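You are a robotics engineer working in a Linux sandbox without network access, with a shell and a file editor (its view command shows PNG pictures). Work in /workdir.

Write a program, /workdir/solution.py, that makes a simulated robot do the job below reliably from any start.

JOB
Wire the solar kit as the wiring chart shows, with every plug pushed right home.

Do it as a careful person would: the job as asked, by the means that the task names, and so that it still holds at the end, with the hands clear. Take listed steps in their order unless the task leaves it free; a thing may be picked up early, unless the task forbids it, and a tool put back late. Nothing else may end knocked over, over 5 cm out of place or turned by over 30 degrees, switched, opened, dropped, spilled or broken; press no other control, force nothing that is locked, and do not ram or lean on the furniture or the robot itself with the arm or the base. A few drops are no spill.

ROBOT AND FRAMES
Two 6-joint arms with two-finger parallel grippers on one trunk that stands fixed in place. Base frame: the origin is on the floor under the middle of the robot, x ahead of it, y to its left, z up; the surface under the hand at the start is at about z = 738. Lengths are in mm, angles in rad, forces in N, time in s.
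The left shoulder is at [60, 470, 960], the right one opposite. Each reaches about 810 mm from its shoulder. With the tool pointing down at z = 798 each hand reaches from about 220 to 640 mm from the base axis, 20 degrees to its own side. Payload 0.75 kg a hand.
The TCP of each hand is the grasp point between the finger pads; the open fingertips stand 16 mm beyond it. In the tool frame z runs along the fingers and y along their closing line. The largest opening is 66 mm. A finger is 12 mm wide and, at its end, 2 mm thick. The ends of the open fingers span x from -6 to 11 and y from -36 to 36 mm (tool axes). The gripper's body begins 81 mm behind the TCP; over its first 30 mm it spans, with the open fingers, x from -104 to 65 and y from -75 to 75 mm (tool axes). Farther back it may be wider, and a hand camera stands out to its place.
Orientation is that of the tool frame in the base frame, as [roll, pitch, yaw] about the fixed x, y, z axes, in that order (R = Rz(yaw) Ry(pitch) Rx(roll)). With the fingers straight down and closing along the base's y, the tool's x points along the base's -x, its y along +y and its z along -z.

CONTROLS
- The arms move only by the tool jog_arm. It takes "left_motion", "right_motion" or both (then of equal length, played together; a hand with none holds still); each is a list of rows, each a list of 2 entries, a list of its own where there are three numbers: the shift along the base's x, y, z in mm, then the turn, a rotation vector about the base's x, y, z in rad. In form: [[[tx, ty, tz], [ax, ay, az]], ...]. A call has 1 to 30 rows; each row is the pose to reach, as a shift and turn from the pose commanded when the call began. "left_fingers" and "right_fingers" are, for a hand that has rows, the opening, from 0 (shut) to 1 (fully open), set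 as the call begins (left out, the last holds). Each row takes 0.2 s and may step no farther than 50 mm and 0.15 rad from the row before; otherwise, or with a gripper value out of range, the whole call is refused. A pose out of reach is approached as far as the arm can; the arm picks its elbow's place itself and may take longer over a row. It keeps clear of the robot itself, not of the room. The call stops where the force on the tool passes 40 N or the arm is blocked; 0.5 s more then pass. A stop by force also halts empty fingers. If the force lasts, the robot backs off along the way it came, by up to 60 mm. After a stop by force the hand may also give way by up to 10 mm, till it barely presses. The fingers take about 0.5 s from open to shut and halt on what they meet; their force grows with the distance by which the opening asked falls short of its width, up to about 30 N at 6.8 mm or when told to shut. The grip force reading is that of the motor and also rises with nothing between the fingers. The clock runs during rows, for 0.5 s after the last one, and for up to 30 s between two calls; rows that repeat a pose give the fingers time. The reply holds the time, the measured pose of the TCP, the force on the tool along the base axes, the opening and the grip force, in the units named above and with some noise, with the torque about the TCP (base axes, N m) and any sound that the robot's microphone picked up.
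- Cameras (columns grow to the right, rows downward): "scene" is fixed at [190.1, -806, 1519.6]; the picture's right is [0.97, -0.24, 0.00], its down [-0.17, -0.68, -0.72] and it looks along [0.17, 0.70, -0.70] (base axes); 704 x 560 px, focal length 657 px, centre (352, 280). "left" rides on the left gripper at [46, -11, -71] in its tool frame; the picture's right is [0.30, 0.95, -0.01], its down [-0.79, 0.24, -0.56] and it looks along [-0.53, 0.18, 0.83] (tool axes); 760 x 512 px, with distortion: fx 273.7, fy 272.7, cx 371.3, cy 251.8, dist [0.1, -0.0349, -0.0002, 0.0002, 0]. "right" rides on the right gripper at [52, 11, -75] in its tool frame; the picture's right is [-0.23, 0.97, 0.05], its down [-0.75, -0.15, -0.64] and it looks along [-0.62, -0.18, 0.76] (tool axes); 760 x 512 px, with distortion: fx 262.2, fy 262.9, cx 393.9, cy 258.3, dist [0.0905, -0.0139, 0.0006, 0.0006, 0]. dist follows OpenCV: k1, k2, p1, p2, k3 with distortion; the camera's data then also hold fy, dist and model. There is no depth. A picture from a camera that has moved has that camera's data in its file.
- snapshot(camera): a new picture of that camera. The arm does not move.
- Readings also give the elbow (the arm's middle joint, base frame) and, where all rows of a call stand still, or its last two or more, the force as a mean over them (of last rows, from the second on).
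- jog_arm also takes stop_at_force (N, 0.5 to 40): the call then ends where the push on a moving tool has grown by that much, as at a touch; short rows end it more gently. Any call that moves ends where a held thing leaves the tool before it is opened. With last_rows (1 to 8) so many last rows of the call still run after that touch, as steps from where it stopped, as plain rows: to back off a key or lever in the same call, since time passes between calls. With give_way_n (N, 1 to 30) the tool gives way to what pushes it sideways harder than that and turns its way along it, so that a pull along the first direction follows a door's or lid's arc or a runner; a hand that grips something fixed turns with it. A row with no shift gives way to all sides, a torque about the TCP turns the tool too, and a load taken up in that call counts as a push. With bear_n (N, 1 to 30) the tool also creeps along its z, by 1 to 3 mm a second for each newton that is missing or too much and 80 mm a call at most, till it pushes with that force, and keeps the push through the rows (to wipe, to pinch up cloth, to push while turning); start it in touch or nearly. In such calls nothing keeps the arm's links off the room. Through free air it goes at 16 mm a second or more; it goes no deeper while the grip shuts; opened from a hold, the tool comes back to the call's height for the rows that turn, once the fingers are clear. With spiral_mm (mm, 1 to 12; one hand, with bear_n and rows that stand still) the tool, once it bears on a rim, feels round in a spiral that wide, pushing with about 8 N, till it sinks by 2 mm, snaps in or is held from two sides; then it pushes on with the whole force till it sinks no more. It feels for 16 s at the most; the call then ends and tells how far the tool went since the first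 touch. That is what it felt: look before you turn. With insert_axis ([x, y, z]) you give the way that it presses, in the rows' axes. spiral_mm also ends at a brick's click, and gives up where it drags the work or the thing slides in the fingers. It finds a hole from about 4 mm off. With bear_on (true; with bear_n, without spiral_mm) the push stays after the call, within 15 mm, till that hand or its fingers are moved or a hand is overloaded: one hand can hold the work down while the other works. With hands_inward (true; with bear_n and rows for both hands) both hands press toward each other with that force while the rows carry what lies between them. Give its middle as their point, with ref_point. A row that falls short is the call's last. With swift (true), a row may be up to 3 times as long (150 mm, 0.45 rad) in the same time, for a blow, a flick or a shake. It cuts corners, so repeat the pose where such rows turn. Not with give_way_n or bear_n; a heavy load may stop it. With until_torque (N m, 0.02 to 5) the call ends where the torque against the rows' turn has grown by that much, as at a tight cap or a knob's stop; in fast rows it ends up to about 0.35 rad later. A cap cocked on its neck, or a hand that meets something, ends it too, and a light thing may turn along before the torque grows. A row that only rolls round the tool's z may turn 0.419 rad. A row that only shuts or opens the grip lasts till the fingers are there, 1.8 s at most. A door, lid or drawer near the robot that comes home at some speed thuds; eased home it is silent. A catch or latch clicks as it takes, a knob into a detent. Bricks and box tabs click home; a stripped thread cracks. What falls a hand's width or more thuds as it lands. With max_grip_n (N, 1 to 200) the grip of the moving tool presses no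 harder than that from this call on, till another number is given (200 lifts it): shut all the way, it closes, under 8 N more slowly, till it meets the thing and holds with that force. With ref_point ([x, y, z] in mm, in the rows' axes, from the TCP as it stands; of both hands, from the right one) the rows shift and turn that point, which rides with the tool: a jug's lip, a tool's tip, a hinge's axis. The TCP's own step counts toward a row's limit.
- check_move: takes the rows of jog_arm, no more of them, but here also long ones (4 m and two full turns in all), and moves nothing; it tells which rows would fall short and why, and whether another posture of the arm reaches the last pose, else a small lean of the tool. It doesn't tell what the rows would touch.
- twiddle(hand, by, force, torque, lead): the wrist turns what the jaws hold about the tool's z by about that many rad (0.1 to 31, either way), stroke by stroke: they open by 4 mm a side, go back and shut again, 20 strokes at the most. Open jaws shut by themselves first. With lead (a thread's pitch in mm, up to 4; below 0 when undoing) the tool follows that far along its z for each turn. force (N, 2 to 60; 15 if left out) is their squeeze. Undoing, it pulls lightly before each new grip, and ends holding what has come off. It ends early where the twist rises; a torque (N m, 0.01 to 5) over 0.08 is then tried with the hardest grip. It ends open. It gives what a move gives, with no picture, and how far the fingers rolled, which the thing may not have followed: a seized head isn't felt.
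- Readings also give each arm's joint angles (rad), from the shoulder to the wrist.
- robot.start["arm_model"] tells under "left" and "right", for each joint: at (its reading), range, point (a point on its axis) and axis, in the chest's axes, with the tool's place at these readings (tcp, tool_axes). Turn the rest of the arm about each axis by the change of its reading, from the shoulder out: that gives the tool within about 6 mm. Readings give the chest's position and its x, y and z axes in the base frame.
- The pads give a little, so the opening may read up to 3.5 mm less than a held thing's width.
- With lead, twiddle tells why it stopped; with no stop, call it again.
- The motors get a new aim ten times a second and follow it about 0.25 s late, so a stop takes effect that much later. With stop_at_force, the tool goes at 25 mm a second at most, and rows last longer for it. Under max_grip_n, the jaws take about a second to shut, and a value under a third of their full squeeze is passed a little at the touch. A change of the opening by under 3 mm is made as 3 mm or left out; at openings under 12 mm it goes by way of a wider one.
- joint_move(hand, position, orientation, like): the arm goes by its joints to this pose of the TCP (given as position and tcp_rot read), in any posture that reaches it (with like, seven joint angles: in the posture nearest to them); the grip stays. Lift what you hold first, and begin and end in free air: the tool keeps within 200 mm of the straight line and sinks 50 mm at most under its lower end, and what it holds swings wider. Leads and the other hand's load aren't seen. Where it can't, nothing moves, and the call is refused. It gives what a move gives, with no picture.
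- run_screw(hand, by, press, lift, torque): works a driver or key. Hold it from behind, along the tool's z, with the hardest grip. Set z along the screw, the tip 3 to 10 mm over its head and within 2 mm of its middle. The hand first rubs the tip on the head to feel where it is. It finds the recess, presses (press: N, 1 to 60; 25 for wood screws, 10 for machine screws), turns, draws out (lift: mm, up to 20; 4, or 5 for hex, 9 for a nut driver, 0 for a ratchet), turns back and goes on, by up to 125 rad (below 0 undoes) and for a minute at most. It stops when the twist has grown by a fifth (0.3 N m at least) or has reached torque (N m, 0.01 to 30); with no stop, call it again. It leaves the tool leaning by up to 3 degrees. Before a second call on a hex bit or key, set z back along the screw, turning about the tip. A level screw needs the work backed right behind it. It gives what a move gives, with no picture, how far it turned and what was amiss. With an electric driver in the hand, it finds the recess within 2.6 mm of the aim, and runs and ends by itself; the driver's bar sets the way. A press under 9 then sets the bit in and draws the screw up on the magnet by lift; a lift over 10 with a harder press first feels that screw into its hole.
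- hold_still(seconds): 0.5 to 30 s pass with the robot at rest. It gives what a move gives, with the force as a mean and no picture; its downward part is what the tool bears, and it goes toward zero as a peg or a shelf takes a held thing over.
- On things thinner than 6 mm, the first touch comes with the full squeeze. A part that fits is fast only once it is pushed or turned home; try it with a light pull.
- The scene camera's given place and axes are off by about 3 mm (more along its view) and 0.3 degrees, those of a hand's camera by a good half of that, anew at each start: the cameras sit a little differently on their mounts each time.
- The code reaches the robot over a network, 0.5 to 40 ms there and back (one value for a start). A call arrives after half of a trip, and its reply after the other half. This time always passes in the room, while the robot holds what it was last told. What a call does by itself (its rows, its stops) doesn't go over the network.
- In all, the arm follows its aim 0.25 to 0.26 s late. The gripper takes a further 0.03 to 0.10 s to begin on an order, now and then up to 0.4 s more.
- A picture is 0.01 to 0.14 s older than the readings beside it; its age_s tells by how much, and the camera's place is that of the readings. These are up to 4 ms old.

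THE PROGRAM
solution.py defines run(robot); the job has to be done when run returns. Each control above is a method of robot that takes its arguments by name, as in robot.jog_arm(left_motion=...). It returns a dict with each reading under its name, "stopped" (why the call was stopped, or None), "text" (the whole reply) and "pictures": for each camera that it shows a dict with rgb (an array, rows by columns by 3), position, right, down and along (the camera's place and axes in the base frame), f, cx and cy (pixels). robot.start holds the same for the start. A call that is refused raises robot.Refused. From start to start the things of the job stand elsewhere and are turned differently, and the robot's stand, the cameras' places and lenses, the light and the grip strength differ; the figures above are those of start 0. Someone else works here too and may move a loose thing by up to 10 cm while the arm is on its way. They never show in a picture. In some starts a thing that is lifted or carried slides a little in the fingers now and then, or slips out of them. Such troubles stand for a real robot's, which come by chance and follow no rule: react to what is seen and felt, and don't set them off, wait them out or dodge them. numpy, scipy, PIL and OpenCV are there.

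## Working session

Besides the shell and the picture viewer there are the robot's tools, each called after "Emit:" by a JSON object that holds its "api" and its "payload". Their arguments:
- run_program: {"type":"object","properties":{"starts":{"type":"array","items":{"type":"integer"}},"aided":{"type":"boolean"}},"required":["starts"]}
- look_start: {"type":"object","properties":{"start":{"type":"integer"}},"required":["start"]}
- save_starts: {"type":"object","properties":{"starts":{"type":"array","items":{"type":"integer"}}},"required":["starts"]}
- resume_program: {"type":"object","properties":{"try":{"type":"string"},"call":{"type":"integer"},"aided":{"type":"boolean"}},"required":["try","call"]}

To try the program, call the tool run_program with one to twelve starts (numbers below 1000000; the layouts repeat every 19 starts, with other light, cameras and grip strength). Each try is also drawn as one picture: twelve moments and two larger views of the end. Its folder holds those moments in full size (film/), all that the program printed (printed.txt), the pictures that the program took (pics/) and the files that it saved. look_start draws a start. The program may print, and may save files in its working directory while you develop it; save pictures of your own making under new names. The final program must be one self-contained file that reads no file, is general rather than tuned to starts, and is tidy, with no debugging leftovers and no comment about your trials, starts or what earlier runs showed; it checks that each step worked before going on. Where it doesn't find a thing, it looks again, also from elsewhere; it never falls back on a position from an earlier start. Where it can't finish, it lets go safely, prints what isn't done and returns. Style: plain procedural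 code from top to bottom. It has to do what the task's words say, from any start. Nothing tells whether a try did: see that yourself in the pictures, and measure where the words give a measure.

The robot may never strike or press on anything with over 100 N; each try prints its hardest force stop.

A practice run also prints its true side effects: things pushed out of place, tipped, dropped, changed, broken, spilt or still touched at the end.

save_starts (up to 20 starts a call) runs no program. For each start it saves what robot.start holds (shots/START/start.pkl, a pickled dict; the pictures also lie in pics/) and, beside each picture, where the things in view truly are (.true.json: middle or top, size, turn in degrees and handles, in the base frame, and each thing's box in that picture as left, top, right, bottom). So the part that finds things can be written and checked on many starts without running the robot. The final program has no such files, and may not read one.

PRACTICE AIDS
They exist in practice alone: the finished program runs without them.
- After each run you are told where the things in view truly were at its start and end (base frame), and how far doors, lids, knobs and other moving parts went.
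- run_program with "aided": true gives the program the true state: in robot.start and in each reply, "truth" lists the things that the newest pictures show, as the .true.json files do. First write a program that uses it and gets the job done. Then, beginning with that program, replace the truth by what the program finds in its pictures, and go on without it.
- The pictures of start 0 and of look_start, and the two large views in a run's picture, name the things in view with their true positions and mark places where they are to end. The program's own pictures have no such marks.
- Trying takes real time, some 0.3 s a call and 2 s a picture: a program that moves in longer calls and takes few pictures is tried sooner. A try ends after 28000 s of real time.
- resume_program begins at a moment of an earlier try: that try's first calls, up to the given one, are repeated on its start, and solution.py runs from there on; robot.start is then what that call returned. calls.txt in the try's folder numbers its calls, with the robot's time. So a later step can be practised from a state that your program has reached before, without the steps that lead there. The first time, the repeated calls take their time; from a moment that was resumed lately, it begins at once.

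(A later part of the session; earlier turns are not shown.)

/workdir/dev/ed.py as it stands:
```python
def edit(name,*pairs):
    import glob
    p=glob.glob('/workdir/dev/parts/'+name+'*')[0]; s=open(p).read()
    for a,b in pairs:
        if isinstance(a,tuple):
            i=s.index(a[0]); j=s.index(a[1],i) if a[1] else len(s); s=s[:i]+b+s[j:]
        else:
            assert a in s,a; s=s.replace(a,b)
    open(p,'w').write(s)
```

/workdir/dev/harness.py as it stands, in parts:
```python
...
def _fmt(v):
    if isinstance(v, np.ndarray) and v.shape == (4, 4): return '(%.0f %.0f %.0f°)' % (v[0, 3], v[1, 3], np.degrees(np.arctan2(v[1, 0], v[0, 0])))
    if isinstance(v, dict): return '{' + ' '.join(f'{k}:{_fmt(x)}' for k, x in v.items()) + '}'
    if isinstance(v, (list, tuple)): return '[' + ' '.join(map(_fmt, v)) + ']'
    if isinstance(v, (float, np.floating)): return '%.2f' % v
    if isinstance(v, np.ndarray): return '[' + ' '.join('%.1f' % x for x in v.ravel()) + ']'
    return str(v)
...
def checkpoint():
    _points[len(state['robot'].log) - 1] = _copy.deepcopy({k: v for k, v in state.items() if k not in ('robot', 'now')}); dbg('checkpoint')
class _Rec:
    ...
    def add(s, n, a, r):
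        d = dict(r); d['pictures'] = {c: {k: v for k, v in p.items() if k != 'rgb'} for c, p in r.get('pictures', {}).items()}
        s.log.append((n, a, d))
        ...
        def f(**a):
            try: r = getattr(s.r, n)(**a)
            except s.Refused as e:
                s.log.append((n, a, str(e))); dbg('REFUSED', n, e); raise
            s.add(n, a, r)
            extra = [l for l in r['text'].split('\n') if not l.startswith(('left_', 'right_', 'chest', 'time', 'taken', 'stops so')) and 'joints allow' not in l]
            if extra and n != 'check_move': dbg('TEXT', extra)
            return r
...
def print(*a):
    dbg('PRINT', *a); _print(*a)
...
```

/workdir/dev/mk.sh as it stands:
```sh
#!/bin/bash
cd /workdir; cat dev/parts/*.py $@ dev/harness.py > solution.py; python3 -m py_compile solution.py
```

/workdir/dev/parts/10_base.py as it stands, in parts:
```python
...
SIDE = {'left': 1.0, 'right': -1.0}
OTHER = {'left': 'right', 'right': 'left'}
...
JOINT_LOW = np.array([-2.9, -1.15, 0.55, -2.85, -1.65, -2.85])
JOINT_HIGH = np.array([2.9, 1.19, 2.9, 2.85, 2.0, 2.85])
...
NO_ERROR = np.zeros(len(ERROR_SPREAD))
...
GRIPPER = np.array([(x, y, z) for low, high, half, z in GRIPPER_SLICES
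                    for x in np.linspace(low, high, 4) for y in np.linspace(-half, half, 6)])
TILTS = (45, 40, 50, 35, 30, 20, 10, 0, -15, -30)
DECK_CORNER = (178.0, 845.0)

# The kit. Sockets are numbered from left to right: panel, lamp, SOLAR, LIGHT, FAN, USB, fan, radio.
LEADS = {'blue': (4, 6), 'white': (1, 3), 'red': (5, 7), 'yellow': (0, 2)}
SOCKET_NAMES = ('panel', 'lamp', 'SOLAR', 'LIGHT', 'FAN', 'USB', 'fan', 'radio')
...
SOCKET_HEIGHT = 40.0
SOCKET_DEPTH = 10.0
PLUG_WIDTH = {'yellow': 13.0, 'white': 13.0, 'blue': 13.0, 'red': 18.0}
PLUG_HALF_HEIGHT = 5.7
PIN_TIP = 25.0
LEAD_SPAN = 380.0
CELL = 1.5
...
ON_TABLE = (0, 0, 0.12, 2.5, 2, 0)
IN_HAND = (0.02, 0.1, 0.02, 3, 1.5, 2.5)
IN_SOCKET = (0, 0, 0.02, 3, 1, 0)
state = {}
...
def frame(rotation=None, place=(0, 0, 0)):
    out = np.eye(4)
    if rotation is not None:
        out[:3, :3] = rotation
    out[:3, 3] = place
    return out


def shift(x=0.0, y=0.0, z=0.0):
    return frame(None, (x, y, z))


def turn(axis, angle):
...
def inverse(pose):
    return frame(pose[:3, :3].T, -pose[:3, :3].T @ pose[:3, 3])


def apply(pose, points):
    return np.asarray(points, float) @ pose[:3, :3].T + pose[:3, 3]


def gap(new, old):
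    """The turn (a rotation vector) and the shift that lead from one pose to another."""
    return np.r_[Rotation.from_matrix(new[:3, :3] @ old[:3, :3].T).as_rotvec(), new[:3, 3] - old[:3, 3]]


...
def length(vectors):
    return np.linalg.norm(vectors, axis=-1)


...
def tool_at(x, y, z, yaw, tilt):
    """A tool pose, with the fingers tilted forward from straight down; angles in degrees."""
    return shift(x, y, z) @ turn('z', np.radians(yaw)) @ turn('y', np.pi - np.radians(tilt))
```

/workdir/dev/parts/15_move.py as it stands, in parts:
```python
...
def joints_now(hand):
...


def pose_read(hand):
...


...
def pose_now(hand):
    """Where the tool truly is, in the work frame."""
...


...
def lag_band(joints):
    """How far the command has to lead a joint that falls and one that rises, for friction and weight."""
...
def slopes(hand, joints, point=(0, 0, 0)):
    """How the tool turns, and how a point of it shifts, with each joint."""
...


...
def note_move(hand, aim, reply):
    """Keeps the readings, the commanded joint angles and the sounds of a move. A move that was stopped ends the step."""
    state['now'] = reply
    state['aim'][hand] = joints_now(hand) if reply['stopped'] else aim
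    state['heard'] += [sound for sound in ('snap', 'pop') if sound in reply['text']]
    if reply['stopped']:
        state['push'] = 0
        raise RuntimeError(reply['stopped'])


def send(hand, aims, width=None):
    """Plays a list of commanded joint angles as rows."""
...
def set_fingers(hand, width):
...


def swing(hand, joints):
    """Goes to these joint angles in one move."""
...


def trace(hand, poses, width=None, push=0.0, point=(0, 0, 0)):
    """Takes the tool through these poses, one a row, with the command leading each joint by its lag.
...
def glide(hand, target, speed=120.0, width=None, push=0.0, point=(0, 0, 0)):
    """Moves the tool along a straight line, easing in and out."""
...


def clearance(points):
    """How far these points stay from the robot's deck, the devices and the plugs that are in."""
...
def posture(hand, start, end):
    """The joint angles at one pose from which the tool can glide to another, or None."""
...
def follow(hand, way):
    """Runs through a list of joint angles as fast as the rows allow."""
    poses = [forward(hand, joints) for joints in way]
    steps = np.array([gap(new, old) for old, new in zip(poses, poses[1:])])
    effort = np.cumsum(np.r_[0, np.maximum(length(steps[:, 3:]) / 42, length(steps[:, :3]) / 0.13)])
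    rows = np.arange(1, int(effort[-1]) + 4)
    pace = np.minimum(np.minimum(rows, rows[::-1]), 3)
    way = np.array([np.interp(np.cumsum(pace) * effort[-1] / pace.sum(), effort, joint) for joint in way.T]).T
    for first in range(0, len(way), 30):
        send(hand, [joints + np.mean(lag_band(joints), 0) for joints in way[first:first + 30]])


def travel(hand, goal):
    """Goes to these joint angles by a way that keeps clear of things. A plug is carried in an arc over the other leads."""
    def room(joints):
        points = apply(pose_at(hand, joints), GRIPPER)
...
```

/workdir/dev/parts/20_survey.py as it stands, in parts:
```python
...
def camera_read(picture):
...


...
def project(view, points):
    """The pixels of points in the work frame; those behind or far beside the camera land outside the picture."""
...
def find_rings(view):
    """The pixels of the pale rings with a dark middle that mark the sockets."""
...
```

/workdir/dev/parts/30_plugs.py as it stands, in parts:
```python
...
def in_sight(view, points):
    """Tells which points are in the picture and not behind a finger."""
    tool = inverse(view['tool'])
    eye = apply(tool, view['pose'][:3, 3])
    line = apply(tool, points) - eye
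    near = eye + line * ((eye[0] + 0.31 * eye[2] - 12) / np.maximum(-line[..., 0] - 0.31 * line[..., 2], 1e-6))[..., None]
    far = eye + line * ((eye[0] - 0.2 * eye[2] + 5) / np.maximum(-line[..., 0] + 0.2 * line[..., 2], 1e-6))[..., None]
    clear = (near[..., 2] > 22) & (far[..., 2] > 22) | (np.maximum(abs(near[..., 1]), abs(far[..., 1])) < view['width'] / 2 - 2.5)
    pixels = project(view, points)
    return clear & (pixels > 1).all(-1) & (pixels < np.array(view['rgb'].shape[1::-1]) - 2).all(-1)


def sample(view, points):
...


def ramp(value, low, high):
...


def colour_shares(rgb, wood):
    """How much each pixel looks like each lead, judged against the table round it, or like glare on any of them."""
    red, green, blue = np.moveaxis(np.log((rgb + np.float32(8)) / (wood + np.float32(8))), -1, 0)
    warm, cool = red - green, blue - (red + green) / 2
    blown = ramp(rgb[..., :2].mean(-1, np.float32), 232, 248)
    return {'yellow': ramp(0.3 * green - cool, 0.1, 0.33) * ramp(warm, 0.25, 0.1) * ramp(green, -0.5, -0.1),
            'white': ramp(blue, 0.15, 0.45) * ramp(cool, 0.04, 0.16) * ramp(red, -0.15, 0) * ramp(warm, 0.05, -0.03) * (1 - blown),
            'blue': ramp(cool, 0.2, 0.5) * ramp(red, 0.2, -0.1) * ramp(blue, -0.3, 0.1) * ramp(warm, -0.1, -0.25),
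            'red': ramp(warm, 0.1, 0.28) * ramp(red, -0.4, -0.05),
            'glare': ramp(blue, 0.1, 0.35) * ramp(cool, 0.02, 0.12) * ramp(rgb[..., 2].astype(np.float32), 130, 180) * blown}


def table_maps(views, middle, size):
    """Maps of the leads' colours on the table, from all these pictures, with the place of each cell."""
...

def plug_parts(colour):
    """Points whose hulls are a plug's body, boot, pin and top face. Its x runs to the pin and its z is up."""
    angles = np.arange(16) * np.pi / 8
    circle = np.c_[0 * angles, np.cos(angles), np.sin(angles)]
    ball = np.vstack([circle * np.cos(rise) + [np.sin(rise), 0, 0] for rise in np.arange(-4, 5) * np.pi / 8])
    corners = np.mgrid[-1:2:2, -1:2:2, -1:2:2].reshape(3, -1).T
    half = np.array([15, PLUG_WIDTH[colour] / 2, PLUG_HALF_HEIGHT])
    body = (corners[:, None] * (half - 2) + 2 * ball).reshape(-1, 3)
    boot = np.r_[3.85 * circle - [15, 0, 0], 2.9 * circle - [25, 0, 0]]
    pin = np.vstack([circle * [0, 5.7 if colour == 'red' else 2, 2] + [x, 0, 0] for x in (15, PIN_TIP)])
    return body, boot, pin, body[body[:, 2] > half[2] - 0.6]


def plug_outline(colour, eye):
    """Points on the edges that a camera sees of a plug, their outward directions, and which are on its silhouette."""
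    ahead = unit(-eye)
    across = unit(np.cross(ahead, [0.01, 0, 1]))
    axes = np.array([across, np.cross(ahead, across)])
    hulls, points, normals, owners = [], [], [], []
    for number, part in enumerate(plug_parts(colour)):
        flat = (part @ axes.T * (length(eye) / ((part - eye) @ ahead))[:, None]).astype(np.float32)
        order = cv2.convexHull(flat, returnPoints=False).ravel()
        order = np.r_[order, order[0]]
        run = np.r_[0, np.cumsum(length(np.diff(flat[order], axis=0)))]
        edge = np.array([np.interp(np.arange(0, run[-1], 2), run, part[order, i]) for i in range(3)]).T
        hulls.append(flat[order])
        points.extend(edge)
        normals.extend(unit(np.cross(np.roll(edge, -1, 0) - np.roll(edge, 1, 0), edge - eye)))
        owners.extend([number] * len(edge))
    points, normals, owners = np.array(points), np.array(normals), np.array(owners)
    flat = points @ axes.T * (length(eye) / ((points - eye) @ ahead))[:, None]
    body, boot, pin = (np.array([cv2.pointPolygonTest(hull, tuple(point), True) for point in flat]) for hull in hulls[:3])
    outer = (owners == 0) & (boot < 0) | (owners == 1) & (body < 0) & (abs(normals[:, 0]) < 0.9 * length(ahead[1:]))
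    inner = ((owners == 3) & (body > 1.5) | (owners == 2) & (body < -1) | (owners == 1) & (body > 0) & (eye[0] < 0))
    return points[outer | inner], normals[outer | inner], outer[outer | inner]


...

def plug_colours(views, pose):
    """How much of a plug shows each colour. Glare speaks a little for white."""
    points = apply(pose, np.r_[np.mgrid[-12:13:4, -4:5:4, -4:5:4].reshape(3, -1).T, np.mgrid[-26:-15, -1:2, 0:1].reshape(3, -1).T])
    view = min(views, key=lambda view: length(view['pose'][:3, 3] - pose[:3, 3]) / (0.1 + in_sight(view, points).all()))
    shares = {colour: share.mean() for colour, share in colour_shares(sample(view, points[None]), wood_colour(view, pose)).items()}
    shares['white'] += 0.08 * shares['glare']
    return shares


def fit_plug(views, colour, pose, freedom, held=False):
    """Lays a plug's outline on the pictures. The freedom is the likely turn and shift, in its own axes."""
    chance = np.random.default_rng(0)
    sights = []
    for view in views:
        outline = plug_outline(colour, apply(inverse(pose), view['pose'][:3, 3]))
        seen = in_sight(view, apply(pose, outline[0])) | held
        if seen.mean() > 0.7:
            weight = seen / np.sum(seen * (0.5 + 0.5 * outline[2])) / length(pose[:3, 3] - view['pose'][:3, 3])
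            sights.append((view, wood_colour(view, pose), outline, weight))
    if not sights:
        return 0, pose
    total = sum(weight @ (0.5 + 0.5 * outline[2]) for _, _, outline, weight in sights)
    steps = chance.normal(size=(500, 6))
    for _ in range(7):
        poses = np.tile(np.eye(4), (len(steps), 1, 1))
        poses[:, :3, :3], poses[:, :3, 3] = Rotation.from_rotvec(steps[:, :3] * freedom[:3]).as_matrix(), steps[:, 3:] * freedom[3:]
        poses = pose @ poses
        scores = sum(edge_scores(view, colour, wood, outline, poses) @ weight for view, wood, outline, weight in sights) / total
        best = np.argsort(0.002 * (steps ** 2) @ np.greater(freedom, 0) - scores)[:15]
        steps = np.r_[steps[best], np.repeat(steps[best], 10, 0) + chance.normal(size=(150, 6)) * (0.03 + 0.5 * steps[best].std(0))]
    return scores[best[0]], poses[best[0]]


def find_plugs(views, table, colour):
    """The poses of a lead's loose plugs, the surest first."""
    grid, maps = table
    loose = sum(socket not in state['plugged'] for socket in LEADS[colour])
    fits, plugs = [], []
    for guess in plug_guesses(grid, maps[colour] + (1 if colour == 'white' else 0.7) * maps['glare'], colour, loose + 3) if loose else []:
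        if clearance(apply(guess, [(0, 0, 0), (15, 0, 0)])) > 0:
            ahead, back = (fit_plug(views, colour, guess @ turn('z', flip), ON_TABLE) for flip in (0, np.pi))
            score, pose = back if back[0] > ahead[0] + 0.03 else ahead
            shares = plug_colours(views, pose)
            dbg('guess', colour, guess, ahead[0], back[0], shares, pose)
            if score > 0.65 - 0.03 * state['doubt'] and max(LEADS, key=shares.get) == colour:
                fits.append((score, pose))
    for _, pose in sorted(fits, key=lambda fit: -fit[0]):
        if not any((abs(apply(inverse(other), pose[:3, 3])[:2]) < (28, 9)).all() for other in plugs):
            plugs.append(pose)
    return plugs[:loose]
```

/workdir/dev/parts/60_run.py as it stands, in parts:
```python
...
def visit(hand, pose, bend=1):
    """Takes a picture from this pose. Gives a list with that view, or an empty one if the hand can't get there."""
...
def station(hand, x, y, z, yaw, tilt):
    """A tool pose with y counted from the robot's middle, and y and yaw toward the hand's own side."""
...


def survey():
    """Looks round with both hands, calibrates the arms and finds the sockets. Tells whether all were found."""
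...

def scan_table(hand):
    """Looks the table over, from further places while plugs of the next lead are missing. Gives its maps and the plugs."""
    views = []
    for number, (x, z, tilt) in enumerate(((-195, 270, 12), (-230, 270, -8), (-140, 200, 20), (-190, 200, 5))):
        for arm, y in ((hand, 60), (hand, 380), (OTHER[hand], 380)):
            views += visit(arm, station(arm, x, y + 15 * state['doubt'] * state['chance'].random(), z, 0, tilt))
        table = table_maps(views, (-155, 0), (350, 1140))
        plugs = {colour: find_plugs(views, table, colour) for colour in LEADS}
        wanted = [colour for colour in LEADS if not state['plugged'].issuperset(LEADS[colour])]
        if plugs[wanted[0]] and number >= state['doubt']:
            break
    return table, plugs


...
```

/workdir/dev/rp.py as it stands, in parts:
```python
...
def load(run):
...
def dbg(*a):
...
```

```bash
cd /workdir && cp -r dev/parts dev/parts_v1 && cat > /tmp/e.py <<'E'
exec(open('/workdir/dev/ed.py').read())
edit('10',
("LEADS = {'blue': (4, 6), 'white': (1, 3), 'red': (5, 7), 'yellow': (0, 2)}","LEADS = {'white': (1, 3), 'red': (5, 7), 'blue': (4, 6), 'yellow': (0, 2)}"),
("DECK_CORNER = (178.0, 845.0)\n","""# Where along a plug the pads take it (its body or its boot), and how far they are turned against it.
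BODY, BOOT = -3.0, -23.0
HOLDS = [(along, back + skew) for along in (BODY, BOOT) for back in (0, np.pi) for skew in (0, 0.4, -0.4)]
DECK_CORNER = (178.0, 845.0)
"""),
("IN_HAND = (0.02, 0.1, 0.02, 3, 1.5, 2.5)","IN_HAND = (0.02, 0.08, 0.02, 1.5, 1.2, 2)"),
)
edit('30',
('''    """Tells which points are in the picture and not behind a finger."""''','''    """Tells which points are in the picture, and neither behind a finger nor on the table behind a plug that is in."""'''),
("""    pixels = project(view, points)
    return clear &""","""    eye = view['pose'][:3, 3]
    level = eye + (points - eye) * (eye[2] - SOCKET_HEIGHT) / np.maximum(eye[2] - points[..., 2:], 1)
    under = (points[..., 2] < 20) & (abs(level[..., 0] + 18) < 26)
    for socket in state['plugged']:
        clear &= ~under | (abs(level[..., 1] - state['sockets'][socket, 1]) > 12)
    pixels = project(view, points)
    return clear &"""),
("    blown = ramp(rgb[..., :2].mean(-1, np.float32), 232, 248)\n","    blown = np.maximum(ramp(rgb[..., :2].mean(-1, np.float32), 232, 248), ramp(np.float32(wood[..., 0]), 210, 235))\n"),
(("def plug_parts(colour):","def plug_outline"),'''def plug_parts(colour, eye, on_edge):
    """Points whose hulls are a plug's body, boot, pin and its top or bottom. Its x runs to the pin and its z is up."""
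    angles = np.arange(16) * np.pi / 8
    circle = np.c_[0 * angles, np.cos(angles), np.sin(angles)]
    ball = np.vstack([circle * np.cos(rise) + [np.sin(rise), 0, 0] for rise in np.arange(-4, 5) * np.pi / 8])
    corners = np.mgrid[-1:2:2, -1:2:2, -1:2:2].reshape(3, -1).T
    sizes = np.array([(15, PLUG_WIDTH[colour] / 2, PLUG_HALF_HEIGHT), (0, 5.7 if colour == 'red' else 2, 2)])
    half, pin_half = sizes[:, (0, 2, 1)] if on_edge else sizes
    body = (corners[:, None] * (half - 2) + 2 * ball).reshape(-1, 3)
    boot = np.r_[3.85 * circle - [15, 0, 0], 2.9 * circle - [25, 0, 0]]
    pin = np.vstack([circle * pin_half + [x, 0, 0] for x in (15, PIN_TIP)])
    return body, boot, pin, body[body[:, 2] * np.sign(eye[2]) > half[2] - 0.6]


'''),
("def plug_outline(colour, eye):","def plug_outline(colour, eye, on_edge):"),
("enumerate(plug_parts(colour))","enumerate(plug_parts(colour, eye, on_edge))"),
(("def plug_colours(views, pose):","def fit_plug"),'''def plug_colours(views, pose):
    """How much of a plug shows each colour. Its sides count the most, as its top may glare."""
    a, b = np.mgrid[-0.75:0.75:7j, -0.5:0.5:3j].reshape(2, -1)
    one = np.ones_like(a)
    faces = np.array([np.c_[a, b, one], np.c_[a, one, b], np.c_[a, -one, b], np.c_[one, a, b], np.c_[-one, a, b]])
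    faces = apply(pose, faces * (15, 6.5, PLUG_HALF_HEIGHT))
    areas = np.array([(0, 0, 0.05), (0, 0.9, 0), (0, -0.9, 0), (0.4, 0, 0), (-0.4, 0, 0)])
    eyes = apply(inverse(pose), [view['pose'][:3, 3] for view in views])
    weights = np.array([0.001 + in_sight(view, faces) for view in views]) * (np.maximum(eyes @ areas.T, 0) / length(eyes)[:, None] ** 3)[..., None]
    red, green, blue = np.moveaxis(np.log([sample(view, faces) + 8.0 for view in views]), -1, 0)
    shares = {'blue': ramp(blue - red, 0.2, 0.4), 'red': ramp(red - green, 0.35, 0.55),
              'yellow': ramp(green - blue, 0.35, 0.75) * ramp(red - green, 0.55, 0.35),
              'white': ramp(green - blue, 0.4, 0.25) * ramp(red - green, 0.3, 0.18) * ramp(blue - red, 0.3, 0.15)}
    return {colour: np.average(share, weights=weights) for colour, share in shares.items()}


'''),
("def fit_plug(views, colour, pose, freedom, held=False):","def fit_plug(views, colour, pose, freedom, on_edge=False):"),
("plug_outline(colour, apply(inverse(pose), view['pose'][:3, 3]))","plug_outline(colour, apply(inverse(pose), view['pose'][:3, 3]), on_edge)"),
("| held\n","| (freedom == IN_HAND)\n"),
(("            ahead, back = (fit_plug","    for _, pose in sorted(fits"),'''            ways = [(fit_plug(views, colour, guess @ turn('z', flip) @ shift(z=3.3 * on_edge), ON_TABLE, on_edge), 0.01 * flip + 0.02 * on_edge)
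                    for flip in (0, np.pi) for on_edge in {False, colour == 'red'}]
            score, pose = max(ways, key=lambda way: way[0][0] - way[1])[0]
            pose[2, 3] = PLUG_HALF_HEIGHT
            shares = plug_colours(views, pose)
            dbg('guess', colour, guess, [w[0][0] for w in ways], shares, pose)
            if score > 0.65 - 0.03 * state['doubt'] and max(LEADS, key=shares.get) == colour:
                fits.append((score, pose))
'''),
)
edit('15',
("""    state['heard'] += [sound for sound in ('snap', 'pop') if sound in reply['text']]
""","""    state['heard'] |= {sound for sound in ('snap', 'pop') if sound in reply['text']}
"""),
("""        send(hand, [joints + np.mean(lag_band(joints), 0) for joints in way[first:first + 30]])
""","""        send(hand, [joints + np.mean(lag_band(joints), 0) for joints in way[first:first + 30]])
    miss = joints_now(hand) - way[-1]
    if abs(miss[:3]).max() > 0.04 or abs(miss).max() > 0.1:
        dbg('FOLLOW MISS', miss * 57)
        swing(hand, way[-1])
"""),
)
E
python3 /tmp/e.py
cat > dev/parts/40_plan.py <<'E'

# ---------------------------------------------------------------- choosing the next step

def grip(tilt, along=BODY, spin=0.0):
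    """The tool's pose in a plug's axes, with the pads that far along it and the fingertips just off the table."""
    sin, cos = np.sin(np.radians(tilt)), np.cos(np.radians(tilt))
    height = 16 * cos + max(7 * sin, -2 * sin) + 0.8 - PLUG_HALF_HEIGHT
    return shift(along) @ turn('z', spin) @ tool_at((2.5 - height * sin) / cos, 0, height, 0, tilt)


def squared(spin):
    """The turn of the pads against a plug once they have shut on it."""
    return np.pi * round(spin / np.pi)


def above(tool):
    return shift(z=25) @ tool @ shift(z=-42)


def way_down(hand, tool):
    return posture(hand, above(tool), tool)


def at_socket(socket, depth, y=0.0, z=0.0):
    """The pose of a plug whose tip is that deep in a socket, and that far beside its middle."""
    return frame(None, state['sockets'][socket] + (depth - PIN_TIP, y, z))


def way_in(hand, socket, tool):
    return posture(hand, at_socket(socket, -30, 0, 25) @ tool, at_socket(socket, SOCKET_DEPTH) @ tool)


def clutter(table, points):
    """How much of any lead lies at these points."""
    grid, maps = table
    return ndimage.map_coordinates(sum(maps.values()), np.moveaxis(points[..., :2] - grid[0, 0, :2], -1, 0) / CELL, order=1)


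def finger_room(table, colour, plug, along, spin):
    """Where the fingers meet the least beside a plug: how much, how far along it, and how far to its two sides."""
    half = (PLUG_WIDTH[colour] / 2 if along == BODY else 4) / abs(np.cos(spin)) + 9 * abs(np.tan(spin))
    x, y = np.meshgrid(np.arange(-8, 9, 2), half + np.arange(13))
    options = []
    for ahead in (-5, 0, 4):
        pads = plug @ shift(along + ahead) @ turn('z', spin)
        besides = [clutter(table, apply(pads, np.dstack([x, side * y, 0 * x]))).mean(1) for side in (1, -1)]
        left, right = (min((beside[2:room + 5].sum() / 4 + 0.04 * (7 - room), room) for room in range(2, 8)) for beside in besides)
        options.append((left[0] + right[0] + 0.02 * abs(ahead), along + ahead, half + left[1], half + right[1]))
    return min(options)


def grips(plug):
    """The ways to take a plug, the best first: the hand, its tilt, the pads' place along the plug and their turn."""
    return [(hand, tilt, along, spin) for along, spin in HOLDS for tilt in TILTS for hand in SIDE
            if way_down(hand, plug @ grip(tilt, along, spin)) is not None]


def entries(colour):
    """The ways to put a plug into one of its lead's free sockets: the socket, the hand and its tilt."""
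    return [(socket, hand, tilt) for socket in LEADS[colour] if socket not in state['plugged']
            for tilt in TILTS for hand in SIDE if tilt >= 20 and way_in(hand, socket, grip(tilt)) is not None]


def drag(colour, others, places):
    """How far a lead is too short between these places and its other end. A plugged end counts tenfold."""
    ends = [(plug[:2, 3], 1) for plug in others] + [(at_socket(socket, 0)[:2, 3], 10) for socket in LEADS[colour] if socket in state['plugged']]
    return sum(weight * np.maximum(length(places[..., :2] - end) - LEAD_SPAN, 0) for end, weight in ends)


def misses(plug):
    return sum(length(place - plug[:3, 3]) < 15 for place in state['missed'])


def choose_spot(table, step, choices, goals=None):
    """Adds to a step one of these grips and a bare spot near a goal, if it can be, one to plug it in from."""
    ways = entries(step['colour'])
    takers = {(hand, tilt) for _, hand, tilt in ways if tilt >= 35} or {(hand, tilt) for _, hand, tilt in ways}
    goals = goals or [0.5 * state['sockets'][socket, 1] + 100 * SIDE[hand] for socket, hand, _ in ways]
    places = np.array([(x, y, yaw) for x in range(-240, -90, 20) for y in range(-440, 441, 20) for yaw in (0, -0.4, 0.4, -1, 1, -1.6, 1.6)])
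    spots = np.array([shift(x, y, PLUG_HALF_HEIGHT) @ turn('z', yaw) for x, y, yaw in places])
    patch = np.mgrid[-36:41:4, -28:29:4, 0:1].reshape(3, -1).T
    taken = clutter(table, patch @ spots[:, :3, :3].transpose(0, 2, 1) + spots[:, None, :3, 3]).mean(1)
    costs = (30 * taken + abs(places[:, 1:2] - goals).min(1, initial=1000) / 100 + abs(places[:, 2]) + abs(places[:, 0] + 140) / 200
             + drag(step['colour'], step['others'], places) / 200 + 0.1 * state['chance'].random(len(spots)))
    choices = list({(hand, tilt, squared(spin)): (hand, tilt, along, spin) for hand, tilt, along, spin in choices[::-1]}.values())[::-1]
    for fussy in (True, False):
        for spot in spots[np.argsort(costs)[:600]]:
            if not fussy or any(way_down(hand, spot @ grip(tilt)) is not None for hand, tilt in takers):
                for hand, tilt, along, spin in choices:
                    if way_down(hand, spot @ grip(tilt, along, squared(spin))) is not None:
                        return dict(step, grip=(hand, tilt, along, spin), spot=spot)
    return None


def in_front(plugs, socket):
    """The loose plugs that a plug in this socket would cover, with their colours."""
    return [(colour, plug) for colour in plugs for plug in plugs[colour] if plug[0, 3] > -100 and abs(plug[1, 3] - state['sockets'][socket, 1]) < 25]


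def choose_step(table, plugs, colour):
    """The best next step with a lead: a plug, a grip, and its socket or else a spot on the way there."""
    def start(colour, plug):
        return {'colour': colour, 'plug': plug, 'others': [other for other in plugs[colour] if other is not plug]}

    ways, steps = entries(colour), []
    for plug in plugs[colour]:
        step, choices = start(colour, plug), grips(plug)
        cost = 1.5 * misses(plug) - ramp(plug[0, 3], -70, -20)
        room = {spin: finger_room(table, colour, plug, along, spin)[0] for along, spin in HOLDS if along == BODY and not squared(spin)}
        direct = [(socket, (hand, tilt, BODY, spin)) for socket, hand, tilt in ways for spin in room if (hand, tilt, BODY, spin) in choices]
        for socket, (hand, tilt, along, spin) in direct:
            mouth = state['sockets'][socket]
            covered = sum(other is not plug for _, other in in_front(plugs, socket))
            crossed = sum((other[1, 3] > plug[1, 3]) == (socket == LEADS[colour][0]) for other in step['others'])
            extra = (0.5 * room[spin] + abs(spin) + abs(tilt - 44) / 100 - SIDE[hand] * mouth[1] / 5000 + 0.1 * crossed + 0.7 * covered
                     + drag(colour, step['others'], mouth) / 200)
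            steps.append((cost + extra, dict(step, socket=socket, grip=(hand, tilt, along, spin))))
        steps.append((cost + (12 if direct else 1.2) + abs(plug[1, 3]) / 500, dict(step, choices=choices)))
    for _, step in sorted(steps, key=lambda item: item[0]):
        if 'socket' in step:
            for other_colour, other in in_front(plugs, step['socket']):
                if other is not step['plug'] and not misses(other):
                    goals = [state['sockets'][step['socket'], 1] + side for side in (-80, 80)]
                    return choose_spot(table, start(other_colour, other), grips(other), goals) or step
            return step
        step = choose_spot(table, step, step.pop('choices'))
        if step:
            return step
    return None

E
cat > dev/parts/50_act.py <<'E'

# ---------------------------------------------------------------- handling a plug

def go_to(hand, joints):
    if joints is None:
        raise RuntimeError('out of reach')
    travel(hand, joints)


def held_width(hand):
    """The width of what is between the shut fingers, whose pads give a little."""
    return state['now'][hand + '_width'] + 1.2


def pick_up(step):
    """Takes a plug off the table after a close look. Gives the tool's pose in the plug's axes."""
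    colour, plug, (hand, tilt, along, spin) = step['colour'], step['plug'], step['grip']
    for _ in range(3):
        go_to(hand, way_down(hand, plug @ grip(tilt, along, spin)))
        view = look(hand)
        state['close views'].append(view)
        table = table_maps([view], plug[:2, 3], (130, 130))
        found = find_plugs([view], table, colour)
        if not found:
            raise RuntimeError('the plug is not there')
        before, plug = plug, min(found, key=lambda pose: length(pose[:3, 3] - plug[:3, 3]))
        if length(gap(plug, before)[3:]) < 20 and abs(gap(plug, before)[2]) < 0.25:
            break
    _, along, left, right = finger_room(table, colour, plug, along, spin)
    dbg('pick', plug, along, left, right)
    target = plug @ grip(tilt, along, spin) @ shift(y=(left - right) / 2)
    state['close views'] = []
    glide(hand, shift(z=18) @ target, width=left + right)
    glide(hand, target, 50)
    state['holding'] = True
    set_fingers(hand, 0)
    miss = (inverse(target) @ pose_now(hand))[:3, 3]
    glide(hand, above(target))
    dbg('lifted', held_width(hand), grip(tilt)[:3, :3] @ miss)
    if held_width(hand) < 2.5:
        raise RuntimeError('nothing in the fingers')
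    return grip(tilt, along, squared(spin)) @ shift(miss[0], 0, miss[2])


def let_go(hand):
    """Opens the fingers a little and draws them off the plug."""
    set_fingers(hand, min(66, held_width(hand) + 13))
    state['holding'] = False
    glide(hand, above(pose_now(hand)))
    set_fingers(hand, 66)


def lay_down(table, step):
    """Lays the held plug on a bare spot. A flat plug that is held on edge is tipped over."""
    hand, tilt, along, spin = step['grip']
    if 'spot' not in step:
        step = choose_spot(table, step, [step['grip']]) or dict(step, spot=step['plug'])
    poses = [shift(z=1)]
    if step['colour'] == 'red' and abs(held_width(hand) - 2 * PLUG_HALF_HEIGHT) < 2:
        poses = [shift(z=9) @ turn('x', roll) for roll in state['chance'].permutation([-0.8, 0.8])] + poses
    for pose in poses:
        tool = step['spot'] @ pose @ grip(tilt, along, squared(spin))
        if way_down(hand, tool) is not None:
            break
    go_to(hand, way_down(hand, tool))
    glide(hand, tool)
    let_go(hand)


def look_in_hand(hand, colour, tool):
    """Sees how the plug sits in the fingers. Gives the tool's pose in the plug's axes, or None if it isn't seen."""
    view = look(hand)
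    guess = view['tool'] @ inverse(tool)
    fits = [(fit_plug([view], colour, guess @ turn('y', pitch), IN_HAND), 0.15 * abs(pitch)) for pitch in (0, -0.2, 0.2, -0.4, 0.4)]
    score, plug = max(fits, key=lambda fit: fit[0][0] - fit[1])[0]
    shares = plug_colours([view], plug)
    dbg('in hand', [f[0][0] for f in fits], gap(inverse(guess) @ plug, np.eye(4)) * [57, 57, 57, 1, 1, 1], shares[colour])
    return inverse(plug) @ view['tool'] if score > 0.45 and max(LEADS, key=shares.get) == colour else None


def pin_place(hand, socket, tool):
    """Where the held plug's tip is, from the mouth of the socket."""
    return apply(pose_now(hand) @ inverse(tool), (PIN_TIP, 0, 0)) - state['sockets'][socket]


def move_pin(hand, socket, tool, place, speed=60.0, push=0.0):
    glide(hand, at_socket(socket, *place) @ tool, speed, push=push, point=apply(inverse(tool), (PIN_TIP, 0, 0)))
    return pin_place(hand, socket, tool)


def wiggle(hand, socket, tool, place, push):
    """Pushes or pulls along the socket while swaying the plug about its tip, so that it doesn't jam."""
    sways = [turn('y', 0.06 * np.sin(angle)) @ turn('z', 0.06 * np.sin(2 * angle)) for angle in np.arange(1, 9) * np.pi / 4]
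    poses = [frame(None, state['sockets'][socket] + place) @ sway @ shift(-PIN_TIP) @ tool for sway in sways]
    trace(hand, poses, push=push, point=apply(inverse(tool), (PIN_TIP, 0, 0)))
    return pin_place(hand, socket, tool)


def poke(hand, socket, tool, face, aim):
    """Touches the device with the pin. Gives the place where the pin comes to rest."""
    move_pin(hand, socket, tool, (face - 8, *aim))
    a = move_pin(hand, socket, tool, (face - 2, *aim), 20)
    b = move_pin(hand, socket, tool, (face + 3, *aim), 15, 4)
    dbg('poke', np.array(aim), a, b)
    return b


def find_hole(hand, socket, tool):
    """Feels for the face, then pokes where the hole is likeliest till the pin goes in. Gives the depth of the face."""
    face = poke(hand, socket, tool, 1, (0, 8))[0]
    for depth in (7, 10, 13):
        if face > depth - 4:
            face = move_pin(hand, socket, tool, (depth, 0, 8), 15, 4)[0]
            dbg('deeper', face)
    places = np.mgrid[-7:7.1:0.5, -7:7.1:0.5].reshape(2, -1).T
    catch = np.exp(-(length(places[:, None] - places) / 1.8) ** 3)
    belief = (1 + length(places / (1.5, 2)) ** 2 / 3) ** -2.5
    drift = np.zeros(2)
    for _ in range(10):
        aim = places[np.argmax(catch @ belief)]
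        place = poke(hand, socket, tool, face, aim - drift)
        if place[0] > face + 1.8:
            return face
        belief *= 1 - 0.9 * np.exp(-(length(places - place[1:]) / 1.8) ** 3)
        drift = np.clip(drift + 0.5 * (place[1:] - aim), -5, 5)
    return None


def push_home(hand, socket, tool, face):
    """Pushes harder and harder till the plug snaps in, or turns out not to be in the hole. Tells whether it snapped."""
    place = pin_place(hand, socket, tool)
    line = place[1:]
    for push in (9, 13, 17, 20, 23, 26, 28):
        if 'snap' in state['heard'] or length(place[1:] - line) > 4 or push > 13 and place[0] < face + 2.3:
            break
        try:
            place = wiggle(hand, socket, tool, (place[0] + 1.5, *line), push)
        except RuntimeError:
            break
        dbg('push', push, place - (face, 0, 0), state['work'][:3, :3] @ state['now'][hand + '_force'])
    move_pin(hand, socket, tool, pin_place(hand, socket, tool))
    return 'snap' in state['heard']


def draw_back(hand, socket, tool):
    """Works the pin out of the socket and lifts the plug away."""
    place = pin_place(hand, socket, tool)
    line = place[1:]
    for pull in (0, 5, 10, 15, 20):
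        if place[0] > -3:
            place = wiggle(hand, socket, tool, (place[0] - 2, *line), -pull)
    move_pin(hand, socket, tool, (-14, *line), 30)
    move_pin(hand, socket, tool, (-30, 0, 25))


def plug_in(hand, colour, socket, tool):
    """Carries the held plug to its socket and pushes it home. Tells whether it went home."""
    for _ in range(2):
        joints = way_in(hand, socket, tool)
        if joints is None or abs(held_width(hand) - PLUG_WIDTH[colour]) > 2:
            return False
        # The fan and the radio have their leads' colours, so the plug shows better beside them.
        aside = 88 * (SOCKET_NAMES[socket] in ('fan', 'radio'))
        travel(hand, np.clip(joints + np.linalg.pinv(slopes(hand, joints)[3:]) @ (0, aside, 0), JOINT_LOW, JOINT_HIGH))
        tool = look_in_hand(hand, colour, tool)
        if tool is None or way_in(hand, socket, tool) is None:
            return False
        travel(hand, way_in(hand, socket, tool))
        state['heard'].discard('snap')
        face = find_hole(hand, socket, tool)
        if face is not None and push_home(hand, socket, tool, face):
            state['plugged'].add(socket)
            let_go(hand)
            return True
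        draw_back(hand, socket, tool)
    return False


def press_again(colour, socket, plug):
    """Takes hold of a plug that sticks in its socket short of home, and pushes it on."""
    _, hand, tilt = next(way for way in entries(colour) if way[0] == socket)
    tool = grip(tilt, BODY - 2)
    go_to(hand, way_in(hand, socket, grip(tilt)))
    glide(hand, shift(z=20) @ plug @ tool, width=PLUG_WIDTH[colour] + 14)
    glide(hand, plug @ tool, 50)
    set_fingers(hand, 0)
    state['heard'].discard('snap')
    if abs(held_width(hand) - PLUG_WIDTH[colour]) < 3:
        push_home(hand, socket, tool, -SOCKET_DEPTH)
        state['plugged'].add(socket)
    let_go(hand)


def recover(hand):
    """After a step that went wrong: lets go of what the hand holds, low over the table, and lifts the hand."""
    for _ in range(3):
        try:
            tool = pose_now(hand)
            if state['holding'] and held_width(hand) > 2.5 and tool[0, 3] < -45:
                tool = shift(z=3 - apply(tool, GRIPPER)[:, 2].min()) @ tool
                while clearance(apply(tool, GRIPPER)) < 3 and tool[2, 3] < pose_now(hand)[2, 3]:
                    tool = shift(z=5) @ tool
                glide(hand, tool)
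            if tool[2, 3] < 60:
                let_go(hand)
            set_fingers(hand, 66)
            break
        except (RuntimeError, state['robot'].Refused):
            state['holding'] = False
    state['holding'] = False

E
cat > /tmp/e.py <<'E'
exec(open('/workdir/dev/ed.py').read())
edit('60',
(("def scan_table(hand):",None),'''def park(hand):
    return visit(hand, station(hand, -195, 380, 270, 0, 12))


def scan_table(hand, wanted):
    """Looks the table over, from further places while no plug of this lead shows. Gives its maps and the plugs."""
    views = state['close views'][-3:]
    for number, (x, z, tilt) in enumerate(((-195, 270, 12), (-230, 270, -8), (-140, 200, 20), (-190, 200, 5))):
        for arm, y in ((hand, 60), (hand, 380), (OTHER[hand], 380)):
            views += visit(arm, station(arm, x, y + 15 * state['doubt'] * state['chance'].random(), z, 0, tilt))
        table = table_maps(views, (-155, 0), (350, 1140))
        plugs = {colour: find_plugs(views, table, colour) for colour in LEADS}
        if plugs[wanted] and number >= state['doubt']:
            break
    return table, plugs


def check_sockets():
    """Looks at the sockets from near by. Strikes off the empty ones, and gives the plugs that are not right home."""
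    views, short = [], []
    for hand in SIDE:
        park(OTHER[hand])
        views += visit(hand, station(hand, -100, 40, 140, 0, 28)) + visit(hand, tool_at(-100, 330 * SIDE[hand], 140, 0, 28))
    park(hand)
    rings = [find_rings(view)[:, :2] for view in views]
    for colour, sockets in LEADS.items():
        for socket in sockets:
            home = at_socket(socket, SOCKET_DEPTH)
            score, plug = fit_plug(views, colour, home, IN_SOCKET)
            empty = any((length(ring - project(view, state['sockets'][socket])) < 4).any() for view, ring in zip(views, rings))
            dbg('check', socket, score, gap(plug, home)[3:], empty)
            if empty:
                state['plugged'].discard(socket)
            elif score > 0.5 and (socket not in state['plugged'] or plug[0, 3] < home[0, 3] - 3):
                short.append((colour, socket, plug))
    state['heard'].discard('pop')
    return short


def run(robot):
    state.clear()
    state.update({'robot': robot, 'now': robot.start, 'work': shift(z=-738), 'error': dict.fromkeys(SIDE, NO_ERROR), 'push': 0, 'holding': False,
                  'plugged': set(), 'missed': [], 'heard': set(), 'close views': [], 'doubt': 0, 'chance': np.random.default_rng(0)})
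    state['aim'] = {hand: joints_now(hand) for hand in SIDE}
    state['camera'] = {hand: inverse(pose_read(hand)) @ camera_read(robot.start['pictures'][hand]) for hand in SIDE}
    if not survey():
        print('Not done: the sockets were not found.')
        return
    wire()


def wire():
    pressed = []
    for _ in range(36):
        checkpoint()
        hand = min(SIDE, key=lambda arm: pose_now(arm)[2, 3])
        step = None
        try:
            if len(state['plugged']) == len(SOCKET_NAMES) or 'pop' in state['heard'] or state['doubt'] == 1:
                short = [item for item in check_sockets() if pressed.count(item[1]) < 2]
                if short:
                    pressed.append(short[0][1])
                    state['plugged'].discard(short[0][1])
                    press_again(*short[0])
                    continue
            wanted = [colour for colour in LEADS if not state['plugged'].issuperset(LEADS[colour])]
            if not wanted or state['doubt'] > 3:
                break
            table, plugs = scan_table(hand, wanted[0])
            for colour in wanted if state['doubt'] > 1 else wanted[:1]:
                step = step or choose_step(table, plugs, colour)
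            dbg('STEP', plugs, {k: v for k, v in (step or {}).items() if k not in ('others', 'choices')})
            if step is None:
                state['doubt'] += 1
                continue
            tool = pick_up(step)
            state['doubt'] = 0
            if 'spot' in step or not plug_in(step['grip'][0], step['colour'], step['socket'], tool):
                lay_down(table, step)
        except (RuntimeError, state['robot'].Refused) as trouble:
            print(f'Trying again: {trouble}')
            if step:
                state['missed'].append(step['plug'][:3, 3])
            recover(step['grip'][0] if step else min(SIDE, key=lambda arm: pose_now(arm)[2, 3]))
    for hand in SIDE:
        park(hand)
    missing = [name for socket, name in enumerate(SOCKET_NAMES) if socket not in state['plugged']]
    print('Not done: no plug is home in ' + ', '.join(missing) if missing else 'All eight plugs are home.')

'''))
E
python3 /tmp/e.py; dev/mk.sh
cat > dev/t31.py <<'E'
exec(open('/workdir/dev/rp.py').read())
import time as _t
for run,calls in (('019_start0',(62,64,65)),('019_start1',(62,63,64,65,66))):
    V,T,log=load(run); state.update(plugged=set(),doubt=0,missed=[])
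    views=[v for v in V if v['call'] in calls]
    t=_t.time(); table=table_maps(views,(-155,0),(350,1140)); plugs={c:find_plugs(views,table,c) for c in LEADS}; print(_fmt(plugs),_t.time()-t)
    for c in LEADS:
        t=_t.time(); s=choose_step(table,plugs,c); print(_fmt(s),_t.time()-t)
    VERBOSE=True
    _look=look
    for v in V:
        if v['width']<30:
            look=lambda h:v
            P=v['tool']@inverse(grip(45)); tilt=np.degrees(np.arcsin(v['tool'][0,2]))
            sh=plug_colours([v],v['tool']@inverse(grip(tilt))); c=max(sh,key=sh.get); print(v['call'],c,end=' ')
            look_in_hand(v['hand'],c,shift(1,0,2)@grip(tilt))
    look=_look; VERBOSE=False
E
python3 dev/t31.py
```

```text
{white:[(-62 -267 -20°) (-29 -172 -17°)] red:[(-84 -103 22°) (-104 -73 10°)] blue:[(-74 329 -2°) (-61 372 -10°)] yellow:[(-71 97 45°) (-107 174 44°)]} 4.166186571121216
{colour:white plug:(-29 -172 -17°) others:[(-62 -267 -20°)] socket:3 grip:[right 45 -3.00 0]} 0.30927586555480957
{colour:red plug:(-84 -103 22°) others:[(-104 -73 10°)] socket:7 grip:[right 45 -3.00 0]} 0.3161895275115967
{colour:blue plug:(-61 372 -10°) others:[(-74 329 -2°)] grip:[left 35 -3.00 0] spot:(-160 20 0°)} 0.9682352542877197
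{colour:yellow plug:(-107 174 44°) others:[(-71 97 45°)] socket:0 grip:[left 45 -3.00 0]} 0.36470723152160645
89 blue in hand [0.84 0.82 0.83 0.78 0.76] [-0.7 5.8 0.1 -2.2 0.5 3.1] 0.91
131 red in hand [0.74 0.70 0.62 0.63 0.61] [0.4 0.9 -1.1 -2.9 0.1 -0.4] 0.92
157 red in hand [0.77 0.70 0.68 0.63 0.62] [-1.2 0.7 1.4 1.7 1.3 1.0] 0.90
183 blue in hand [0.56 0.58 0.54 0.53 0.63] [1.2 14.1 -2.1 2.1 0.7 6.9] 1.00
211 white in hand [0.72 0.71 0.63 0.59 0.51] [-0.5 0.1 0.8 -0.9 0.8 1.1] 1.00
238 yellow in hand [0.79 0.78 0.64 0.73 0.62] [-0.4 0.4 -0.4 -2.4 0.3 -0.0] 0.87
{white:[(-63 -401 -16°) (-24 -299 -29°)] red:[(-149 -169 18°)] blue:[(-181 320 -31°) (-156 400 -41°)] yellow:[(-178 3 -6°) (-150 113 -24°)]} 3.018012046813965
{colour:white plug:(-24 -299 -29°) others:[(-63 -401 -16°)] grip:[right 45 -3.00 0] spot:(-140 60 0°)} 0.39299869537353516
{colour:red plug:(-149 -169 18°) others:[] socket:5 grip:[right 45 -3.00 0]} 0.16478848457336426
{colour:blue plug:(-156 400 -41°) others:[(-181 320 -31°)] socket:4 grip:[left 45 -3.00 0]} 0.32521796226501465
{colour:yellow plug:(-178 3 -6°) others:[(-150 113 -24°)] socket:2 grip:[left 45 -3.00 0]} 0.3732295036315918
73 blue in hand [0.77 0.78 0.63 0.76 0.53] [-1.2 -9.8 -0.8 0.6 -0.8 0.3] 0.69
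118 white in hand [0.71 0.69 0.68 0.61 0.52] [-0.8 -0.5 0.4 -0.2 -0.8 2.2] 0.99
165 white in hand [0.66 0.64 0.52 0.53 0.57] [0.0 -4.5 1.7 -2.7 -1.0 0.5] 0.98
223 red in hand [0.64 0.65 0.71 0.64 0.64] [0.0 16.2 0.5 3.2 -0.9 6.0] 0.34
249 red in hand [0.61 0.65 0.56 0.65 0.54] [-0.6 -15.7 -0.7 0.1 0.4 2.0] 0.93
283 red in hand [0.71 0.72 0.67 0.65 0.53] [-0.0 -0.1 0.9 -1.9 0.5 1.8] 0.89
349 red in hand [0.58 0.59 0.46 0.57 0.67] [0.0 26.0 -1.3 -0.6 1.2 4.2] 0.25
406 yellow in hand [0.59 0.80 0.53 0.83 0.56] [0.3 -28.8 2.4 -1.3 -0.9 1.4] 0.98
```

```bash
cd /workdir && sed -i 's/IN_HAND = (0.02, 0.08, 0.02, 1.5, 1.2, 2)/IN_HAND = (0.02, 0.08, 0.02, 1.3, 1, 1.5)/' dev/parts/10_base.py && dev/mk.sh && cat > dev/s.sh <<'E'
#!/bin/bash
# s.sh run : short log
grep -v "guess\|checkpoint\|row \[\| pick \| skip " /workdir/runs/$1/dbg.txt | sed -E 's/STEP \{.*\} \{(.*)\}/STEP \1/; s/^#([0-9]+) t[0-9]+/#\1/; s/colour://; s/-3.00/B/' | awk '
/ poke /{pk++; last=$0; next} / push /{ps=$3" "$4; next} / check /{ck=ck" "$3":"$4$5($NF=="True"?"E":""); next} /heard: snap/{sn=" SNAP"; next} / deeper /{next}
{ if(pk){printf(" | pokes %d push %s%s",pk,ps,sn)}; pk=0; ps=""; sn=""; if(ck){printf("\nCHECK%s",ck); ck=""}
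  if($2=="lifted") printf(" | w%s",$3); else if($2=="in") printf(" | %s ih %s p%s xyz %s %s %s c%s",$1,$4,$10,$12,$13,$14,$15); else printf("\n%s",substr($0,1,200)) } END{print ""}'
E
chmod +x dev/s.sh
```

```text
(no output)
```

Emit:
{"api": "run_program", "payload": {"starts": [0,1,2]}}

```text
start 0: the program ran to its end; ended at 1431 s after 910 calls; force stops 0; side effects: none; picture: runs/021_start0/film.png
truly, at the start (base frame, mm): yellow lead middle [305.0, -41.0, 740.0]; yellow plug middle [366.0, 77.0, 744.0], turned -40.0 degrees; yellow plug middle [409.0, 4.0, 744.0], turned -39.0 degrees; white lead middle [351.0, -279.0, 741.0]; white plug middle [476.0, -261.0, 744.0], turned -105.0 degrees; white plug middle [451.0, -357.0, 744.0], turned -105.0 degrees; blue lead middle [276.0, 271.0, 740.0]; blue plug middle [394.0, 278.0, 744.0], turned -96.0 degrees; blue plug middle [385.0, 234.0, 744.0], turned -87.0 degrees; red lead middle [297.0, -223.0, 742.0]; red plug middle [391.0, -168.0, 744.0], turned -73.0 degrees; red plug middle [414.0, -198.0, 744.0], turned -61.0 degrees
truly, at the end (base frame, mm): yellow lead middle [304.0, -41.0, 740.0]; yellow plug middle [366.0, 77.0, 744.0], turned -40.0 degrees; yellow plug middle [409.0, 4.0, 744.0], turned -41.0 degrees; white lead middle [416.0, -31.0, 762.0]; white plug middle [470.0, -64.0, 778.0], turned -82.0 degrees; white plug middle [451.0, 159.0, 778.0], turned -81.0 degrees; blue lead middle [276.0, 271.0, 740.0]; blue plug middle [394.0, 278.0, 744.0], turned -96.0 degrees; blue plug middle [385.0, 234.0, 744.0], turned -87.0 degrees; red lead middle [434.0, -297.0, 756.0]; red plug middle [509.0, -495.0, 778.0], turned 91.0 degrees; red plug middle [388.0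, -223.0, 748.0], turned 85.0 degrees
Trying again: the plug is not there
Trying again: stopped in row 6 (right hand): the arm was blocked (hand on something outside); the commanded pose is now the measured one
Trying again: the plug is not there
Trying again: stopped in row 6 (right hand): the arm was blocked (hand on something outside); the commanded pose is now the measured one
Trying again: the plug is not there
Trying again: the plug is not there
Trying again: out of reach
Trying again: the plug is not there
Trying again: the plug is not there
Trying again: the plug is not there
Trying again: the plug is not there
Trying again: the plug is not there
Trying again: the plug is not there
Trying again: the plug is not there
Trying again: the plug is not there
Trying again: the plug is not there
Trying again: the plug is not there
Trying again: the plug is not there
Trying again: the plug is not there
Trying again: the plug is not there
Trying again: the plug is not there
Trying again: the plug is not there
Trying again: the plug is not there
Trying again: the plug is not there
Trying again: the plug is not there
Trying again: the plug is not there
Trying again: the plug is not there
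Trying again: the plug is not there
Not done: no plug is home in panel, SOLAR, FAN, USB, fan

start 1: the program ran to its end; ended at 568 s after 409 calls; force stops 0; side effects: none; picture: runs/021_start1/film.png
truly, at the start (base frame, mm): yellow lead middle [270.0, 100.0, 744.0]; yellow plug middle [392.0, 124.0, 748.0], turned -111.0 degrees; yellow plug middle [370.0, 14.0, 748.0], turned -93.0 degrees; white lead middle [417.0, -269.0, 744.0]; white plug middle [537.0, -279.0, 748.0], turned -118.0 degrees; white plug middle [502.0, -384.0, 748.0], turned -103.0 degrees; blue lead middle [254.0, 414.0, 744.0]; blue plug middle [373.0, 411.0, 748.0], turned -130.0 degrees; blue plug middle [351.0, 331.0, 748.0], turned -119.0 degrees; red lead middle [287.0, -162.0, 744.0]; red plug middle [359.0, -73.0, 748.0], turned -33.0 degrees; red plug middle [405.0, -158.0, 748.0], turned -70.0 degrees
truly, at the end (base frame, mm): yellow lead middle [435.0, 253.0, 761.0]; yellow plug middle [515.0, 428.0, 782.0], turned -87.0 degrees; yellow plug middle [529.0, 93.0, 782.0], turned -88.0 degrees; white lead middle [439.0, 193.0, 774.0]; white plug middle [520.0, 267.0, 783.0], turned 94.0 degrees; white plug middle [530.0, 44.0, 782.0], turned 90.0 degrees; blue lead middle [465.0, -124.0, 758.0]; blue plug middle [533.0, -7.0, 782.0], turned -87.0 degrees; blue plug middle [542.0, -232.0, 783.0], turned -88.0 degrees; red lead middle [455.0, -223.0, 756.0]; red plug middle [535.0, -57.0, 783.0], turned -88.0 degrees; red plug middle [549.0, -390.0, 782.0], turned -91.0 degrees
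Trying again: it found no way there; nothing moved
All eight plugs are home.

start 2: the program ran to its end; ended at 841 s after 630 calls; force stops 0; side effects: none; picture: runs/021_start2/film.png
truly, at the start (base frame, mm): yellow lead middle [387.0, -58.0, 749.0]; yellow plug middle [487.0, -3.0, 752.0], turned -99.0 degrees; yellow plug middle [489.0, -37.0, 752.0], turned -35.0 degrees; white lead middle [312.0, -380.0, 749.0]; white plug middle [422.0, -441.0, 752.0], turned -168.0 degrees; white plug middle [323.0, -508.0, 752.0], turned -160.0 degrees; blue lead middle [425.0, 255.0, 749.0]; blue plug middle [554.0, 184.0, 752.0], turned -139.0 degrees; blue plug middle [452.0, 166.0, 752.0], turned -111.0 degrees; red lead middle [292.0, -258.0, 750.0]; red plug middle [404.0, -221.0, 752.0], turned -105.0 degrees; red plug middle [394.0, -296.0, 753.0], turned -85.0 degrees
truly, at the end (base frame, mm): yellow lead middle [493.0, 68.0, 763.0]; yellow plug middle [621.0, 220.0, 787.0], turned -105.0 degrees; yellow plug middle [546.0, -107.0, 786.0], turned -103.0 degrees; white lead middle [505.0, 31.0, 767.0]; white plug middle [585.0, 64.0, 787.0], turned -105.0 degrees; white plug middle [534.0, -155.0, 786.0], turned -106.0 degrees; blue lead middle [472.0, -239.0, 785.0]; blue plug middle [472.0, -423.0, 786.0], turned -106.0 degrees; blue plug middle [523.0, -204.0, 786.0], turned -106.0 degrees; red lead middle [386.0, -401.0, 760.0]; red plug middle [511.0, -254.0, 787.0], turned -100.0 degrees; red plug middle [435.0, -579.0, 786.0], turned -105.0 degrees
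Trying again: stopped in row 8 (left hand): the arm was blocked; the commanded pose is now the measured one
Trying again: stopped (left hand): the arm was blocked; the commanded pose is now the measured one
All eight plugs are home.
```

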